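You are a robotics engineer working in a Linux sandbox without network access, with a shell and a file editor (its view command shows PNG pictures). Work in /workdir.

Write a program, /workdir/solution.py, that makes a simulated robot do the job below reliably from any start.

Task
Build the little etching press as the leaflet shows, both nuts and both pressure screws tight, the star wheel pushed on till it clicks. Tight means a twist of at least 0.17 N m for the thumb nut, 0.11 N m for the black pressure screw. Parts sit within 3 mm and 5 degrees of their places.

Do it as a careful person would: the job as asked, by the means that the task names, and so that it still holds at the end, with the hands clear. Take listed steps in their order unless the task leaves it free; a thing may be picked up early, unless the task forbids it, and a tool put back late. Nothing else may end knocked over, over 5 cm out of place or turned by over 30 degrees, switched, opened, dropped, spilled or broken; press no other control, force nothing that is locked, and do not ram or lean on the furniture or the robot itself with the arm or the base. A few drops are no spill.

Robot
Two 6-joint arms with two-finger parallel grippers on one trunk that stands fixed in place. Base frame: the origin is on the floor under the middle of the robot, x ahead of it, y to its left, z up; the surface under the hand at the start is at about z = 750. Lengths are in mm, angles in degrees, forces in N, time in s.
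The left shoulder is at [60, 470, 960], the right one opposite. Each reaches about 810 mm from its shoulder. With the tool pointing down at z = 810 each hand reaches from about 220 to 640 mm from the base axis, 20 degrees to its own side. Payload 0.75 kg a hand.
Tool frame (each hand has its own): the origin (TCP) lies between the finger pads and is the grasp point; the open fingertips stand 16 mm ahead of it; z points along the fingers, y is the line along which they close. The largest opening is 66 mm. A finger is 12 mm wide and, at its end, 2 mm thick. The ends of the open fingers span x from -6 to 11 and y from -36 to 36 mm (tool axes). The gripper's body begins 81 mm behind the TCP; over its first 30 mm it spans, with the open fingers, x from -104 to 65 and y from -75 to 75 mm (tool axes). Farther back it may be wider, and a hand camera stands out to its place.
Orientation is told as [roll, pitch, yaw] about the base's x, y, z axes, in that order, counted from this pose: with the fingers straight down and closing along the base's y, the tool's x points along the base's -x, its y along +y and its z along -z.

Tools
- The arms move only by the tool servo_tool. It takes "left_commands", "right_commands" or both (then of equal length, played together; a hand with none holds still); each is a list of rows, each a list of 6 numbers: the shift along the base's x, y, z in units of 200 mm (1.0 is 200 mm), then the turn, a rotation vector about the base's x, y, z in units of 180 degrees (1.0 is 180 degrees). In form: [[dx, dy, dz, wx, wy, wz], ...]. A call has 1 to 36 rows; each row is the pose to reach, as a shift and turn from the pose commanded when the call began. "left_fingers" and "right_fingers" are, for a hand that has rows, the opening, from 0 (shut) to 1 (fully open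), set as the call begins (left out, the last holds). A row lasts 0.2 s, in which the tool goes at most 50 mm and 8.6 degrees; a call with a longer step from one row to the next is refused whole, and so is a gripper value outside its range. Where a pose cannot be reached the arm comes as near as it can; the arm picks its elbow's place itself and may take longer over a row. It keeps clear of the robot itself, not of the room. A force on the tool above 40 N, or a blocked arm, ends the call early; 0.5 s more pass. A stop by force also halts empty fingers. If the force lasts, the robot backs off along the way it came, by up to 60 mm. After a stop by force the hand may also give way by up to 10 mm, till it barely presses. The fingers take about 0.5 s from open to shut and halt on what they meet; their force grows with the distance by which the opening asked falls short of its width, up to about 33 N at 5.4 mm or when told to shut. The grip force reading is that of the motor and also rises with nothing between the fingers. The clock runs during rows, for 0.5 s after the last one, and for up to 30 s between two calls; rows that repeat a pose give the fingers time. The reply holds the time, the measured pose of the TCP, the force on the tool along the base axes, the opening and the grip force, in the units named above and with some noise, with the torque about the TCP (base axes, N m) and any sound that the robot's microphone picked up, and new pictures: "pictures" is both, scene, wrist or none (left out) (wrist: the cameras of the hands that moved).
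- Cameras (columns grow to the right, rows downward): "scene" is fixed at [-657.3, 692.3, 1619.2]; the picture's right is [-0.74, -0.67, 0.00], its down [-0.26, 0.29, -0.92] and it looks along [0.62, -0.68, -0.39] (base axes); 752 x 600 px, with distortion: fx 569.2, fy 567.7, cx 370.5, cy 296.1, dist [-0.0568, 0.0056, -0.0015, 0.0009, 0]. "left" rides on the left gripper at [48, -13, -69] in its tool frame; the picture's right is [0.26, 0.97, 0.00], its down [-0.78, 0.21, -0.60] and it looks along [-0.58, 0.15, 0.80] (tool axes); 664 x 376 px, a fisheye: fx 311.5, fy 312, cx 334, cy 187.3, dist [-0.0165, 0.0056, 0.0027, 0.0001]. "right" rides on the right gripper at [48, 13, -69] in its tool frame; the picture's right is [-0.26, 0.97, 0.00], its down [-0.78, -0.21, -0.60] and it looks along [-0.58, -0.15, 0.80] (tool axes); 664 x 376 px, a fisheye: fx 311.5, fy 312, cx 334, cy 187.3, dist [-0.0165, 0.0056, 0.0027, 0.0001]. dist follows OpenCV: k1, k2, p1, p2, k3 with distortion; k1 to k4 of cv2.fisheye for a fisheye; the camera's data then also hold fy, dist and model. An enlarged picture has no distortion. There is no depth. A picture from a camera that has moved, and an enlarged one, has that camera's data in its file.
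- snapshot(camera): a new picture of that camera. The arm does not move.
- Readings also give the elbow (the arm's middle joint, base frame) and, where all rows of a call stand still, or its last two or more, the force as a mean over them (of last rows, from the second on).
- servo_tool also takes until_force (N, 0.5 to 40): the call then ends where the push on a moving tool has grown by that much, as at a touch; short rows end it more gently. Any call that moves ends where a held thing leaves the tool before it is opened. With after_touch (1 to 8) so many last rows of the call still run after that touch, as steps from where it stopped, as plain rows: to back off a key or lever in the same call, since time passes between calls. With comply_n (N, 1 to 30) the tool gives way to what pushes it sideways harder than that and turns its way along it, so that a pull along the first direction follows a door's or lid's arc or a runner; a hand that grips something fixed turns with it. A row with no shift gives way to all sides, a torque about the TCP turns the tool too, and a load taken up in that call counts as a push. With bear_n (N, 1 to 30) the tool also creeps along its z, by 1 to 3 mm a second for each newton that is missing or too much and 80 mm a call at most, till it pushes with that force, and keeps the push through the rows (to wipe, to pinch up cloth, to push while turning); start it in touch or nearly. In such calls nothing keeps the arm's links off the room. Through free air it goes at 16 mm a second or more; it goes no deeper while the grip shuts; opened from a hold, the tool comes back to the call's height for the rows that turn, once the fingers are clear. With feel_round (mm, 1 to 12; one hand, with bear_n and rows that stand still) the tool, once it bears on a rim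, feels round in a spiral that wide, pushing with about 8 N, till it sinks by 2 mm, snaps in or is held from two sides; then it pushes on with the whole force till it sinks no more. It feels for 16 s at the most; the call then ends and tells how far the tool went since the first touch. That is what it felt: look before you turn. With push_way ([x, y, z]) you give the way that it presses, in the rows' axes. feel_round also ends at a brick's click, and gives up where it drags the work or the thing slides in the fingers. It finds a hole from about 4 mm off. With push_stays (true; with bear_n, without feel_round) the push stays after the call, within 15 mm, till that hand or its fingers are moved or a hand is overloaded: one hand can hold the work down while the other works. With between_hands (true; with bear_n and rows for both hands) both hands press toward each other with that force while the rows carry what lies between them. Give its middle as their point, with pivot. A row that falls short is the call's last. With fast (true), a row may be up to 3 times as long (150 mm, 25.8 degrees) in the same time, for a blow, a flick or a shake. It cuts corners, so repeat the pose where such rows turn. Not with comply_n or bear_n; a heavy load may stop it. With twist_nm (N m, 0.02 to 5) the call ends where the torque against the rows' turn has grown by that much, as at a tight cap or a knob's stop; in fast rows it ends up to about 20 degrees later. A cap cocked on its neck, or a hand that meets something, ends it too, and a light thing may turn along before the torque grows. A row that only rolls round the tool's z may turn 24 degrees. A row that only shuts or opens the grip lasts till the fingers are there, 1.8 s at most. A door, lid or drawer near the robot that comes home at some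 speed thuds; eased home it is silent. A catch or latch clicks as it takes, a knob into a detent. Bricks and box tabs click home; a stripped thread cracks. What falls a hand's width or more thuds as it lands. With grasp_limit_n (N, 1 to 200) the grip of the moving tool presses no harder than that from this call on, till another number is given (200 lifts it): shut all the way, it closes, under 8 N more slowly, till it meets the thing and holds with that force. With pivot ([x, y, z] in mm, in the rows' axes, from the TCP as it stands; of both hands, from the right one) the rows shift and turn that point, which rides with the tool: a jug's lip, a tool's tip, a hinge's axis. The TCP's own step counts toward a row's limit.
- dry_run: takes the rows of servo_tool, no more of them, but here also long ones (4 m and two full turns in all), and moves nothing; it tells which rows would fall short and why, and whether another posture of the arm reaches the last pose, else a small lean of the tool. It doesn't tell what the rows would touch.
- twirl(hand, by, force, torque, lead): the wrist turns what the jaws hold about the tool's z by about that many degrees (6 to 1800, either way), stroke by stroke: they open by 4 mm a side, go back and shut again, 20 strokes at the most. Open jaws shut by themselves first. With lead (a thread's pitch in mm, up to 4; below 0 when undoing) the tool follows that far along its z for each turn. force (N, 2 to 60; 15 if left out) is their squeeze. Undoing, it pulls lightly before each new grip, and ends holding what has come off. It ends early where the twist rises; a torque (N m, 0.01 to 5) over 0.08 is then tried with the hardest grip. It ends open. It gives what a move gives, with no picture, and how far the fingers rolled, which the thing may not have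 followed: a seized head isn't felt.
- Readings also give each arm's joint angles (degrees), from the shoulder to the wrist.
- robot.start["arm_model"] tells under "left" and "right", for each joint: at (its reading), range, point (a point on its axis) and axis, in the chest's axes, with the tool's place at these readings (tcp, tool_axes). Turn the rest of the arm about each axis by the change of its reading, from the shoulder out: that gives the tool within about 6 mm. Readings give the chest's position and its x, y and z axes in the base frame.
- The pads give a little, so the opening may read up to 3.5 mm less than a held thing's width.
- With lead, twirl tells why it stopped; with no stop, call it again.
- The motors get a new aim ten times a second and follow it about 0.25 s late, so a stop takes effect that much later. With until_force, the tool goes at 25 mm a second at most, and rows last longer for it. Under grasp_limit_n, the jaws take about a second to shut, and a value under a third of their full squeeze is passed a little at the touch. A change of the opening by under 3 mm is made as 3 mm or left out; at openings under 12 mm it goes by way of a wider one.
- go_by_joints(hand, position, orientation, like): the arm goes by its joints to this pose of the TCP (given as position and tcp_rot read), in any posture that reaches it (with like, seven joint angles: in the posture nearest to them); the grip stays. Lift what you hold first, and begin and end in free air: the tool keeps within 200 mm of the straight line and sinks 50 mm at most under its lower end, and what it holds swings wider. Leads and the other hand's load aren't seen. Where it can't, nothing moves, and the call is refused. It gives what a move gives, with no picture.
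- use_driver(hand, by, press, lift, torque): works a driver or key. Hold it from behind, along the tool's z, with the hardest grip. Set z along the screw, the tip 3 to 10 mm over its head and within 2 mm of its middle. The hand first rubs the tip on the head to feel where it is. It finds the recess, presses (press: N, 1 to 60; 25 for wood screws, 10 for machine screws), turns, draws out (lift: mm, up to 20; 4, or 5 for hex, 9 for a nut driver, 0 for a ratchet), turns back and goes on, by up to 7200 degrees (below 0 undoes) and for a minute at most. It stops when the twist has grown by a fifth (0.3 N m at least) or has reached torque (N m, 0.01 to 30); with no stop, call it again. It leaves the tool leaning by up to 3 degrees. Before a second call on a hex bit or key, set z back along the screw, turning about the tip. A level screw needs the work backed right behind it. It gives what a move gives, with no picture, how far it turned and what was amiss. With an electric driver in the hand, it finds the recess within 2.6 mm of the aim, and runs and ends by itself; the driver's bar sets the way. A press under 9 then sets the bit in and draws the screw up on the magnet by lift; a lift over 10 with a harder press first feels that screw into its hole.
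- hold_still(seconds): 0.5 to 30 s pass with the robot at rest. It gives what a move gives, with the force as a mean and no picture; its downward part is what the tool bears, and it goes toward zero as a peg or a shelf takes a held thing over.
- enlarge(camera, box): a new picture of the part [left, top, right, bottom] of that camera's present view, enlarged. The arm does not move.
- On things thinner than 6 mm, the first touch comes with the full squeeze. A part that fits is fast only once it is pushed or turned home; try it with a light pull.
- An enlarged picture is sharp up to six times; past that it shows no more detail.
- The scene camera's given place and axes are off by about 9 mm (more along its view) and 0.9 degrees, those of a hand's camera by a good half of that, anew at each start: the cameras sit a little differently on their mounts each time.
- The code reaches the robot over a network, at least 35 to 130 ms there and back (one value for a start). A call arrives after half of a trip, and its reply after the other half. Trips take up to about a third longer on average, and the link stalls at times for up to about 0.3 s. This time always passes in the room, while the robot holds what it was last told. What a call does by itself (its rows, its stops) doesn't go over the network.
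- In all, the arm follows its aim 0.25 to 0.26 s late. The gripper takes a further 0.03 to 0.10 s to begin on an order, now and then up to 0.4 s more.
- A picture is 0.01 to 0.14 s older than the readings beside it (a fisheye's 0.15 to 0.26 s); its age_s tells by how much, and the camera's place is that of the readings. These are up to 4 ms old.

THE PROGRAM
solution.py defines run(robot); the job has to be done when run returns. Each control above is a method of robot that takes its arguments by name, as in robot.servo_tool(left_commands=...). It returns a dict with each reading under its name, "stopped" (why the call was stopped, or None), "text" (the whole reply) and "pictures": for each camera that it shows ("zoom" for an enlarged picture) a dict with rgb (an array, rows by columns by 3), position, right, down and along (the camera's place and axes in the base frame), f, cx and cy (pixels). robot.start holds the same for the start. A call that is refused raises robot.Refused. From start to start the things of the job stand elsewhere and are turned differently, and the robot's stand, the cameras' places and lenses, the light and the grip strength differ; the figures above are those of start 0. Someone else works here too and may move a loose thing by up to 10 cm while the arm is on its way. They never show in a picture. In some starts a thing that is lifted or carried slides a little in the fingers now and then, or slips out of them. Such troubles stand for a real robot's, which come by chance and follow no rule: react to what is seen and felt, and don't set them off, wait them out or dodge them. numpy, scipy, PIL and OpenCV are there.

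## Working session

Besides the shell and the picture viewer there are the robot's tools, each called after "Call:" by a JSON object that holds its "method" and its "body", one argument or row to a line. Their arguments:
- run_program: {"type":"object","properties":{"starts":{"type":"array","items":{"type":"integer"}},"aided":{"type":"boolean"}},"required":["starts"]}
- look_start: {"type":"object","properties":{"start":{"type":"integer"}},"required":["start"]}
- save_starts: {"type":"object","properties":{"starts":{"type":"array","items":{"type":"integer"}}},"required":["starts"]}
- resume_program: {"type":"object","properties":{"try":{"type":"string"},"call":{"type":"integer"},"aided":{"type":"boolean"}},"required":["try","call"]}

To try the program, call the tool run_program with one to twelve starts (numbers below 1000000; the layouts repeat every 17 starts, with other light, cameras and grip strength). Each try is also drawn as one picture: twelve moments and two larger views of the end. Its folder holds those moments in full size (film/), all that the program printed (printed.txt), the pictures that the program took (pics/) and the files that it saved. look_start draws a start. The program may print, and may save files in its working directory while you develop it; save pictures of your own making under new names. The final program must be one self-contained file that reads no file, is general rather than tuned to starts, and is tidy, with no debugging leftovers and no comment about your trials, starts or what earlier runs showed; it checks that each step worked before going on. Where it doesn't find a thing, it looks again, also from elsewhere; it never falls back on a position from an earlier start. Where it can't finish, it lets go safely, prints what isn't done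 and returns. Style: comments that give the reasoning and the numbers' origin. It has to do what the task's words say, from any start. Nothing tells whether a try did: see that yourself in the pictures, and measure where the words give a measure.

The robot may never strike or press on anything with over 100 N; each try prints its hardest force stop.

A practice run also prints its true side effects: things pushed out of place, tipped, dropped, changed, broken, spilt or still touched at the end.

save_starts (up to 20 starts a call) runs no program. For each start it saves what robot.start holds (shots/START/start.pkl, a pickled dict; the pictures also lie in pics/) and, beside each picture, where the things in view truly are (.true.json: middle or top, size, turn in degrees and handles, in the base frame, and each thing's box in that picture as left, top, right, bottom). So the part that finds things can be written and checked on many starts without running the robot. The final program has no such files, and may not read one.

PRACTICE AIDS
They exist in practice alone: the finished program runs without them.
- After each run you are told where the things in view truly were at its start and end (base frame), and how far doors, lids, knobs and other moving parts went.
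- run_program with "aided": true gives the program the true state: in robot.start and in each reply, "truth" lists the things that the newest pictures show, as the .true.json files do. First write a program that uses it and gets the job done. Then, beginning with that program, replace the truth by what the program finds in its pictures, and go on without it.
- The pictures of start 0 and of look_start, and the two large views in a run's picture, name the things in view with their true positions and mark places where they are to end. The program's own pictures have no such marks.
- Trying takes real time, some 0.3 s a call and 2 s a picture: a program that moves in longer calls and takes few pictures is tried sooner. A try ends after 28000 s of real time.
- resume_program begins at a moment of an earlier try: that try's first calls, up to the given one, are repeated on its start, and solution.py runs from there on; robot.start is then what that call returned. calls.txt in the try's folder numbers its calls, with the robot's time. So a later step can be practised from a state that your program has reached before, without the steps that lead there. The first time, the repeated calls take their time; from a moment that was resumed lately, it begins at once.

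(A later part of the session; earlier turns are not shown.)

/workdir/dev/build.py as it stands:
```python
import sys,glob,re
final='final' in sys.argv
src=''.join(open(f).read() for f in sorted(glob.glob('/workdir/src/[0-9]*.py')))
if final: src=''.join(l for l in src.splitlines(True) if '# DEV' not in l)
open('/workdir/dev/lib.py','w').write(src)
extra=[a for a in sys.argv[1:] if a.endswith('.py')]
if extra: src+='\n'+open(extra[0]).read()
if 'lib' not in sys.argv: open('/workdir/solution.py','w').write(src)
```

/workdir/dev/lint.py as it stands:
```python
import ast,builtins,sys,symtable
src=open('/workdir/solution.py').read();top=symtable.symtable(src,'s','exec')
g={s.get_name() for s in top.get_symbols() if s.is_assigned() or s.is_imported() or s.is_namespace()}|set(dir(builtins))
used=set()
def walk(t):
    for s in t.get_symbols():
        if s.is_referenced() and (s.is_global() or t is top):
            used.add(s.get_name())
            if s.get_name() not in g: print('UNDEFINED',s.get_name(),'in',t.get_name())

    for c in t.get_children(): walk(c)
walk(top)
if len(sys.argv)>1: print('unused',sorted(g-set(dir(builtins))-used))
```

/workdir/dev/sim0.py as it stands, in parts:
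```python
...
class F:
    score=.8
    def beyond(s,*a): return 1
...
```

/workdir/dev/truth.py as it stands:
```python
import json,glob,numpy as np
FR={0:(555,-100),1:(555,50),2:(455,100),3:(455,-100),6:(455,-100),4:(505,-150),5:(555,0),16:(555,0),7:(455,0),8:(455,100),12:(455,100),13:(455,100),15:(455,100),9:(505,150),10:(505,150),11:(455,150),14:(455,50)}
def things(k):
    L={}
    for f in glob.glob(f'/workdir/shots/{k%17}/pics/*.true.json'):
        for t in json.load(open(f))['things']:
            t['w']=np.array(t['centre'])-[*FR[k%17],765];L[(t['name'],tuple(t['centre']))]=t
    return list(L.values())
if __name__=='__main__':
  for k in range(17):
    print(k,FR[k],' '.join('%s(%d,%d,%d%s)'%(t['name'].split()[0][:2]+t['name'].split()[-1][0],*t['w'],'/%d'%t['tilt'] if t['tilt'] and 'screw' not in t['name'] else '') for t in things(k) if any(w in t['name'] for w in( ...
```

```bash
cd /workdir; cat src/90_job*; cat dev/sim.py
```

```text
# ---------------------------------------------------------------------------------------------
# The job, in the leaflet's order. Heights follow from the models: the slots' floor is at 12 and
# their mouth at 105, the V of a block holds a bearing 16 over its foot, and so on upward.
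# ---------------------------------------------------------------------------------------------
def seat(x, y, z, entry, R=SAME, slide=0, **details):
    """Where the hand cannot follow a part to the bottom of its slot, the part may slide the last
    `slide` mm by itself; the less the better. In the slot's very mouth it may also be a little askew,
    which lends the arm a centimetre of reach."""
    home = pose((x, y, z)) @ R
    choices = [(h, 0, 0) for h in np.linspace(slide, 0, int(slide / 2) + 1)]
    if slide > max(entry - 10, 10):
        choices += grid(np.arange(slide, slide - 7, -2), [-3, 0, 3], [-1.2, 0, 1.2])
    h, roll, yaw = np.array(choices, float).T
    poses = pose(np.outer(h, Z) + (x, y, z)) @ turn(X, roll) @ turn(Z, yaw) @ R
    return Places(poses, entry - h, h / 8 + abs(roll) / 4 + abs(yaw), home=home, **details)


BED_HEIGHT = 42.4


def built_in(bench, kind):
    return next(p for p in bench.parts if p.kind is kind and p.seated)


def gauge(bench, part):
    """How far the bed or felt is off the frame's middle: x, y and yaw. One of its ends has to show, and
    the frame is sighted from the same place, so that the arm's own errors drop out. A fit to under 200
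    edge points may have caught on the wrong edge; of such sights the median of three is taken."""
    arm, tried, sights = min(bench.arms, key=lambda arm: length(arm.tool()[:3, 3] - part.middle())), [], []
    for _ in range(7):
        if length(arm.camera()[:3, 3] - part.middle()) < 300 and bench.track_frame(arm, insist=True):
            before = part.T
            if locate(bench, arm, part, 2) and end_score(part.kind.shape, part.fit) > .5:
                x, y, *_, yaw = as_step(inv(bench.frame) @ part.T)
                sights += [(x, y, (yaw + 90) % 180 - 90)] * (5 if part.fit.count > 200 else 1)
                note('  sight', part.kind.name, *sights[-1], part.fit.count)  # DEV
            if len(sights) > 2:
                x, y, yaw = off = np.median(sights, 0)
                part.T = bench.frame @ pose((x, y, part.level)) @ turn(Z, yaw)
                note('  gauge', part.kind.name, *off)  # DEV
                return off
            part.T = before
        tried.append(arm.camera()[:3, 3])
        view(bench, arm, part, tried)
    raise Trouble(f'the {part.kind.name} cannot be made out')


def shift(bench, part, by):
    """Takes the bed or felt near one end, where the posts leave room for the fingers, and moves it by x, y
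    and yaw. The bed rolls; the felt is lifted a little, as it would drag the bed along."""
    kind, width = part.kind, part.kind.widths[0]
    goal = bench.frame @ pose((*by[:2], 2.5 * (kind is FELT))) @ inv(bench.frame) @ part.T @ turn(Z, by[2])
    ends = (43, 48) if kind is FELT else (60, 70, 80)
    grips = pinches(grid([0], np.outer(ends, [-1, 1]).ravel(), [4.5]), X, FROM_ABOVE, 1.5)
    if kind is FELT:        # the fingers' lowest corner stays 2 mm over the bed, which is wider
        grips = pose(np.outer(2 - at(grips, TIP_SKIN)[..., 2].min(1), Z)) @ grips
    site, places = bench.site(part), Places([part.T, goal], entry=0)
    costs = np.array([rate(bench, arm, site, SAME[None], places, grips, np.full(len(grips), width))[0].sum(0)
                      for arm in bench.arms]) + at(grips, FINGERTIP)[:, 2]      # the deeper the grip, the surer
    if not np.isfinite(costs.min()):
        raise Trouble(f'no hand has room to shift the {kind.name}')
    i, j = np.unravel_index(costs.argmin(), costs.shape)
    arm, before = bench.arms[i], part.T
    bench.trying = arm, part.T @ grips[j]
    grasp(bench, arm, part, grips[j], width)
    try:
        if kind is FELT:
            bring(arm, arm.tool() @ part.grip, 4, Z, .3)
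        for _ in range(2 * (length((goal - part.T)[:3, 3]) > 8)):
            here = arm.tool() @ part.grip
            bring(arm, here @ step(.7 * as_step(inv(here) @ goal)), 0, Z, .3)
        settle(arm, goal)
    finally:
        part.T = levelled(arm.tool() @ part.grip, part.level)
        for felt in [p for p in bench.of(FELT) if p.seated and kind is BED]:
            felt.T = part.T @ inv(before) @ felt.T
        let_go(arm, width)
    bench.trying = None


def centre(bench, kinds, mm, degrees, under=None):
    """The bed rolls freely and has 4 mm of room to each side, and nothing guides the felt. This looks
    whether they are that near to the middle of the frame, or of the part under them; if not, it shifts
    the first kind, on which the second rides. Gives how far off they are at last, in mm and degrees."""
    parts, worst = [built_in(bench, kind) for kind in kinds], (np.inf, np.inf)
    for tries in range(6):
        try:
            middle = gauge(bench, built_in(bench, under)) if under else 0
            offs = np.array([gauge(bench, part) for part in parts]) - middle
            worst, mean = (length(offs[:, :2]).max(), abs(offs[:, 2]).max()), offs.mean(0)
            if np.less(worst, (mm + .1 * tries, degrees)).all() or length(mean) < .9 or tries == 5:
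                break
            shift(bench, parts[0], -mean)
        except Trouble as trouble:
            note('TROUBLE', trouble)  # DEV
            recover(bench)
    note('  centred', [k.name for k in kinds], tries, *worst)  # DEV
    return worst


def lay_bed(bench):
    """There is no room for fingers at the middle of a centred bed, so it is put down off centre."""
    install(bench, BED, [seat(0, y, BED_HEIGHT, 84, within=(9, 4)) for y in (-58, -46, 46, 58)]).level = BED_HEIGHT
    if centre(bench, [BED], 1.3, 1.5)[0] > 5:
        raise Trouble('the bed cannot be rolled to the middle')


def lay_felt(bench):
    """Laying the felt may nudge the bed, so the felt is put right on the bed, and then both in the frame."""
    install(bench, FELT, [seat(0, 0, BED_HEIGHT + 9.5, 75, slide=4, within=(9, 8))]).level = BED_HEIGHT + 8
    centre(bench, [FELT], 1.3, 2, under=BED)
    if centre(bench, [BED, FELT], 1.5, 2.5)[0] > 5:
        raise Trouble('the felt cannot be brought to the middle')


def fit_star(bench):
    shaft = seat(-49.3, 0, 70.2, 20, turn(Y, -90), way=-X, push=20)
    star = install(bench, STAR, [shaft], finish=push_on, rescue=turn_over)
    for bolder in (1, 2, 3, 1, 2):
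        if not star.clicked:
            recover(bench)
            with suppress(Trouble):
                push_again(bench, star, shaft.on(bench.frame), bolder)
    if not star.clicked:
        raise Trouble('the star wheel is on its shaft, but has not been heard to click')


def check_bed(bench):
    if not np.less(centre(bench, [BED, FELT], 2.1, 4), (3, 5)).all():
        raise Trouble('the bed or the felt is off the middle')


def secure_screw(bench):
    """A screw that lies with its head on the very edge of the board rolls off at the least jolt, and the
    table ends 35 mm farther on. So it is moved to a safe place before anything else is touched."""
    def head(screw):
        return at(screw.T, 42 * Z)

    def teeters(screw):
        return head(screw)[2] > BOARD_TOP + 9 and near_edge(head(screw), 13)

    for screw in sorted(filter(teeters, bench.of(SCREW)), key=lambda screw: head(screw)[0])[:1]:
        with suppress(Trouble):     # its own step looks for it again
            install(bench, SCREW, [], bushes(bench), part=screw, tries=4)


# Of each pair the far one comes first, as the near one would be in the hand's way. A roller would run
# off the board, so the first guide may change hands in the second one's notches.
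STEPS = [('securing the screws', secure_screw),
         ('far short block', install, SHORT, [seat(CHEEK, 0, 12, 93, slide=89)]),
         ('near short block', install, SHORT, [seat(-CHEEK, 0, 12, 93, slide=89)]),
         ('lower roller', install, LOWER, [seat(0, 0, 28, 87, ON_SIDE, 40)]),
         ('right guide roller', install, GUIDE, [seat(0, -NOTCH, 35, 13, ON_SIDE, 2)], [pose((0, NOTCH, 35)) @ ON_SIDE]),
         ('left guide roller', install, GUIDE, [seat(0, NOTCH, 35, 13, ON_SIDE, 2)]),
         ('bed', lay_bed),
         ('felt', lay_felt),
         ('long-shafted roller', install, UPPER, [seat(0, 0, 70.4, 44.6, ON_SIDE, 10)]),
         ('far tall block', install, TALL, [seat(CHEEK, 0, 74.7, 30.6, slide=22)]),
         ('near tall block', install, TALL, [seat(-CHEEK, 0, 74.7, 30.6, slide=22)]),
         ('crosshead', install, CROSSHEAD, [seat(0, 0, 105, 21, slide=2)]),
         ('far thumb nut', fasten, NUT, seat(CHEEK, -STUD, 119.5, 6.5), 113, .17),
         ('near thumb nut', fasten, NUT, seat(-CHEEK, STUD, 119.5, 6.5), 113, .17),
         ('look at bed and felt', centre, [BED, FELT], 2, 3),
         ('far pressure screw', fasten, SCREW, seat(CHEEK, 0, 108, 5, within=(6, 12)), 101.8, .11),
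         ('near pressure screw', fasten, SCREW, seat(-CHEEK, 0, 108, 5, within=(6, 12)), 101.8, .11),
         ('star wheel', fit_star),
         ('last look at bed and felt', check_bed)]


def clear_off(bench):
    """Leaves the hands empty and away from the press."""
    for arm in bench.arms:
        for _ in range(3):
            try:
                if arm.held:
                    install(bench, arm.held.kind, [], part=arm.held, tries=3)
                park(arm, bench.site())
                break
            except Trouble:
                recover(bench)


def run(robot):
    bench, steps = Bench(robot), list(STEPS)
    import sys; sys.path.insert(0, '/workdir/dev'); import devaid; bench = Bench(devaid.Proxy(robot))  # DEV
    try:
        bench.get_bearings()
        bench.survey()
        note('SAVED', 0, devaid.save(bench, 's0'), [(p.kind.name, p.middle().astype(int).tolist(), round(float(p.fit.score), 2)) for p in bench.parts])  # DEV
        while steps:
            _, action, *details = steps[0]
            action(bench, *details)
            steps.pop(0)
            note('SAVED', _, len(STEPS) - len(steps), devaid.save(bench, 's%d' % (len(STEPS) - len(steps))), 't', bench.arms[0].reply['t'], bench.arms[1].reply['t'], 'MB', devaid.memory())  # DEV
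        print('The press is built.')
    except (Trouble, Hopeless) as trouble:
        print(f'Stopped, as {trouble}. Not done:', ', '.join(step[0] for step in steps))
    clear_off(bench)
from sim0 import *
t0=time.time();takes=[0];tk=lib.take
def take(*a): takes[0]+=1;tk(*a)
lib.take=take
try:
    for STEP[0],(name,action,*d) in enumerate(STEPS):
        note('STEP',name);action(b,*d)
    clear_off(b);res='OK'
except (Trouble,Hopeless) as e: res=f'FAIL {name}: {e}'
import collections
print(k,seed,tr.FR[k%17],res,'t',int(CL[0]),'cpu',int(time.time()-t0),'takes',takes[0],S,dict(collections.Counter(TR)))
```

```bash
cd /workdir/dev; sed -i 's/^    score=.8$/    score=.8;count=300/' sim0.py; grep -n "class F" -A4 devaid.py; cat ../src/87_star.py; nproc
```

```text
39:    class F: pass
40-    for n,v,s in st['parts']:
41-        p=G['Part']([k for k in G['KINDS'] if k.name==n][0],None,F());p.fit.score=s;vars(p).update(v);b.parts.append(p)
42-    for a,v,h in zip(b.arms,st['arms'],st['held']):
43-        vars(a).update(v);a.reply=now;a.held=None if h is None else b.parts[h]


# ---------------------------------------------------------------------------------------------
# The star wheel. It slides onto its shaft freely, up to a detent 2 mm short of home that takes some
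# 20 N. A sideways force jams it, and the soft arm cannot push without one; so it is rocked over the
# detent while it is pushed, as one walks a tight knob onto its spindle.
# ---------------------------------------------------------------------------------------------
def hold_down(bench, arm, site):
    """Presses the frame onto the board, with the shut fingers on the crosshead, if there is room."""
    x, y, spin, lean, roll = np.random.default_rng(0).uniform([-14, -18, -180, 0, -180], [10, 18, 180, 62, 180], (6000, 5)).T
    tools = bench.frame @ pose(np.c_[x, y, 113 + 0 * x]) @ turn(Z, spin) @ turn(Y, lean) @ turn(Z, roll) @ DOWN @ pose(-FINGERTIP)
    costs = (lean / 40) ** 2 + abs(tools[:, 2, 1])
    arm.set_fingers(0, grasp_limit_n=10)
    for up in (6, 30):
        costs += strain(arm.joints(pose(up * Z) @ tools))
        ok = np.isfinite(costs)
        costs[ok] += np.where(site.room(arm, pose(up * Z) @ tools[ok], 14) > 0, 0, np.inf)
    note('hold', np.isfinite(costs).sum(), costs.min(), lean[costs.argmin()])  # DEV
    for i in np.argsort(costs)[:8]:
        if np.isfinite(costs[i]) and travel(arm, site, arm.joints(pose(30 * Z) @ tools[i])):
            arm.glide(pose(8 * Z) @ tools[i])
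            for force in (0, 6, 14, 22):
                arm.glide(tools[i], 3, learn=0, push=-force * Z)
            return True
    return False


def ease_off(arm, site):
    """Ends the hold by steps. Where the other arm has been blocked, the push may be gone already, and
    the hand then rises from the first step on."""
    here = arm.tool()
    for force, up in ((14, 0), (6, 0), (0, 0), (0, 30)):
        arm.glide(pose(up * Z) @ here, learn=0, push=-force * Z)
        if (arm.tool() - here)[2, 3] > up + 12:
            arm.forget_aim()
            break
    park(arm, site)


def straightest(arm, way, force):
    """A push of that force. The arm counts as blocked when it is 80 mm off its aim, which a straight
    push may reach at 16 N; it is far stiffer along its reach, so the push leans that way as needed."""
    here = arm.shoulder @ forward(arm.q)
    for side in sorted(range(-16, 17), key=abs):
        push = side * np.cross(Z, way) - force * way
        if length((arm.aims(arm.q[None], push)[0][0] - here)[:3, 3]) < 68:
            return push
    return straightest(arm, way, force - 2)


def rock(arm, goal, way, force, degrees):
    """Pushes the star wheel and swings its hub twice round a cone about the middle of its bore."""
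    out, push, phase = gap(arm, goal, way) - 1, straightest(arm, way, force), np.linspace(0, 1, 30)
    for share in (.5, 1):
        bring(arm, goal, out, way, rest=1, push=share * push)
    tilts = degrees * np.minimum(1, 6 * np.minimum(phase, 1 - phase))[:, None] * at(turn(Z, 720 * phase), X)
    hubs = pose(out * way) @ goal @ pose(8 * Z) @ step(np.c_[0 * tilts, tilts]) @ pose(-8 * Z)
    arm.trace(hubs @ inv(arm.held.grip), learn=0, push=push)
    note('    rocked', push, degrees, gap(arm, goal, way), arm.heard, arm.width, np.array(arm.reply[arm.name + '_wrist_force']))  # DEV
    bring(arm, goal, gap(arm, goal, way), way)


def slide_on(arm, goal, entry, way):
    """Slides the hub onto the shaft in steps of 3 mm; where it catches, it feels round and then rocks."""
    come_near(arm, goal, entry, way)
    bring(arm, goal, entry - 4, way)
    halts = 0
    while gap(arm, goal, way) > 2.5:
        out = gap(arm, goal, way)
        bring(arm, goal, out - 3, way, push=-(1 + halts / 2) * way)
        if gap(arm, goal, way) > out - .7:
            halts += 1
            if out < 5:
                return
            if halts > 7:
                raise Trouble('the star wheel does not go onto its shaft')
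            if halts in (2, 4):
                feel_round(arm, goal, out - 6, way)
            elif halts > 4:
                rock(arm, goal, way, 5, 2)


def press_home(bench, arm, goal, way, bolder=0):
    """Pushes ever harder till the star wheel clicks or the fingers have crept too far on its hub, and
    lets go. Past 18 N the frame would slide or tip, so the other hand holds it down."""
    star, other, first = arm.held, bench.arms[arm is bench.arms[0]], arm.held.grip
    site = bench.site(also=[(HAND, arm.tool()), (STAR.shape, star.T)])
    arm.heard, holding = '', True
    try:
        holding = hold_down(bench, other, site)
        for force, degrees in [(20, 2), (24, 2), (24, 4), (28, 2), (28, 4), (30, 5)][bolder:]:
            rock(arm, goal, way, *((force, degrees) if holding else (force * .6, degrees + 1.5)))
            if arm.has_clicked():
                break
            inspect(bench, arm)
            if length(at(inv(star.grip), FINGERTIP) - at(inv(first), FINGERTIP)) > 7:
                break
    except Trouble as trouble:
        note('TROUBLE', trouble)  # DEV
        with suppress(Trouble):
            bring(arm, goal, gap(arm, goal, way), way)
    star.seated, star.clicked = True, arm.has_clicked()
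    with suppress(Trouble):
        if holding:
            ease_off(other, site)
    let_go(arm, star.width)
    locate(bench, arm, star, 2)


def push_on(bench, arm, places, goal, entry):
    try:
        slide_on(arm, goal, entry, places.way)
        inspect(bench, arm)
        if gap(arm, goal, places.way) > 6:
            raise Trouble('the star wheel has slid in the fingers instead of going on')
    except Trouble:
        bring(arm, goal, entry + 14, places.way, rest=4)
        raise
    with suppress(Trouble):
        press_home(bench, arm, goal, places.way)
    return True


def push_again(bench, star, seat, bolder):
    """Takes a fresh grip on the star wheel where it sits on its shaft, and pushes again."""
    site, here = bench.site(star), Places(star.T, 0, way=seat.way, home=seat.home, push=seat.push)
    costs, tools = map(np.vstack, zip(*[rate(bench, arm, site, SPINS, here, STAR.grips, STAR.widths) for arm in bench.arms]))
    i, j = np.unravel_index(costs.argmin(), costs.shape)
    if not np.isfinite(costs[i, j]):
        raise Trouble('no hand has room to push the star wheel')
    bench.trying = arm, tool = bench.arms[i], tools[i, j]
    grasp(bench, arm, star, inv(star.T) @ tool, STAR.widths[j])
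    press_home(bench, arm, arm.tool() @ star.grip, seat.way, bolder)


def turn_over(bench, star):
    """A star wheel that has fallen may lie bore up, where no hand can take its hub. So it is taken by one
    ball, stood on the opposite one, and laid down in an arc about that. The hand keeps the lean that
    holds the wheel at 50 degrees: before and after, the ball turns between the pads if it has to."""
    site, quarters, angles = bench.site(star), turn(Z, np.arange(0, 360, 90)), np.arange(90, 9, -5)
    skews = step(np.c_[np.zeros((9, 3)), grid([-25, 0, 25], [0], [-25, 0, 25])])
    grips = np.vstack(pose(BALL) @ skews[:, None] @ pinches([(0, 0, 0)], Y, range(85, 126, 10), 5))
    widths = np.full(len(grips), 12.8)
    flat = (np.array(free_poses(site, STAR, star.middle()))[:, None] @ quarters).reshape(-1, 1, 4, 4)
    arcs = flat @ pose((-BALL[0], 0, 6.4)) @ turn(Y, -angles) @ pose(2 * BALL[0] * X) @ turn(Y, angles - 50) @ pose(-BALL)
    takes = [rate(bench, arm, site, quarters, Places(star.T), grips, widths, 3) for arm in bench.arms]
    lays = [[rate(bench, arm, site, SAME[None], Places(arcs[:, n]), grips, widths)[0] for n in (0, 8, 16)] for arm in bench.arms]
    costs = np.array([take[0] for take in takes]) + np.sum(lays, 1) + 40 * (1 - abs(grips[:, 1, 1]))       # least skew first
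    i, k, j = np.unravel_index(costs.argmin(), costs.shape)
    note('turn over', costs.min((1, 2)), [t[0].min() for t in takes], j, arcs[k, -1, :3, 3])  # DEV
    if np.isfinite(costs[i, k, j]):
        bench.trying = arm, tool = bench.arms[i], takes[i][1][0, j]
        star.T, path = tool @ inv(grips[j]), arcs[k] @ grips[j]
        grasp(bench, arm, star, grips[j], widths[j])
        try:
            arm.glide(pose(20 * Z) @ arm.tool())
            if travel(arm, site, arm.joints(pose(10 * Z) @ path[0])):
                arm.trace(path, learn=0)
        finally:
            star.T = arm.tool() @ star.grip
            bench.lose(star)
            let_go(arm, widths[j])
    bench.lose(star)
2
```

```bash
cd /workdir/dev; sed -i 's/^    class F: pass$/    class F: count=300/' devaid.py; python build.py lib; python build.py; python lint.py; (for k in 0 2 4 6; do PYTHONPATH=.:$PYTHONPATH python sim.py $k 1 2>&1 | tail -3; done) & (for k in 1 3 5 7; do PYTHONPATH=.:$PYTHONPATH python sim.py $k 1 2>&1 | tail -3; done); wait; grep -h hold /tmp/sim_?_1.txt
```

```text
0 1 (555, -100) OK t 2274 cpu 29 takes 21 [120, 136, 112, 144, 'F12'] {}
1 1 (555, 50) OK t 2520 cpu 40 takes 24 [84, 148, 96, 136, 'F20'] {}
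2 1 (455, 100) OK t 2149 cpu 28 takes 19 [152, 320, 168, 320, 'F20'] {}
3 1 (455, -100) OK t 2137 cpu 30 takes 19 [320, 320, 164, 320, 'F20'] {}
4 1 (505, -150) OK t 2283 cpu 43 takes 23 [324, 324, 160, 320, 'F12'] {}
5 1 (555, 0) OK t 2700 cpu 33 takes 25 [68, 116, 56, 112, 'F20'] {}
7 1 (455, 0) OK t 2373 cpu 32 takes 22 [136, 320, 120, 156, 'F20'] {}
6 1 (455, -100) OK t 2278 cpu 40 takes 22 [324, 324, 164, 320, 'F20'] {}
2259 hold 0 inf 1.02
2480 hold 8 1.04 40.13
2108 hold 23 0.83 33.85
2098 hold 52 0.79 30.24
2269 hold 0 inf 1.02
2661 hold 18 1.05 35.0
2240 hold 34 0.91 36.73
2336 hold 92 0.18 16.68
```

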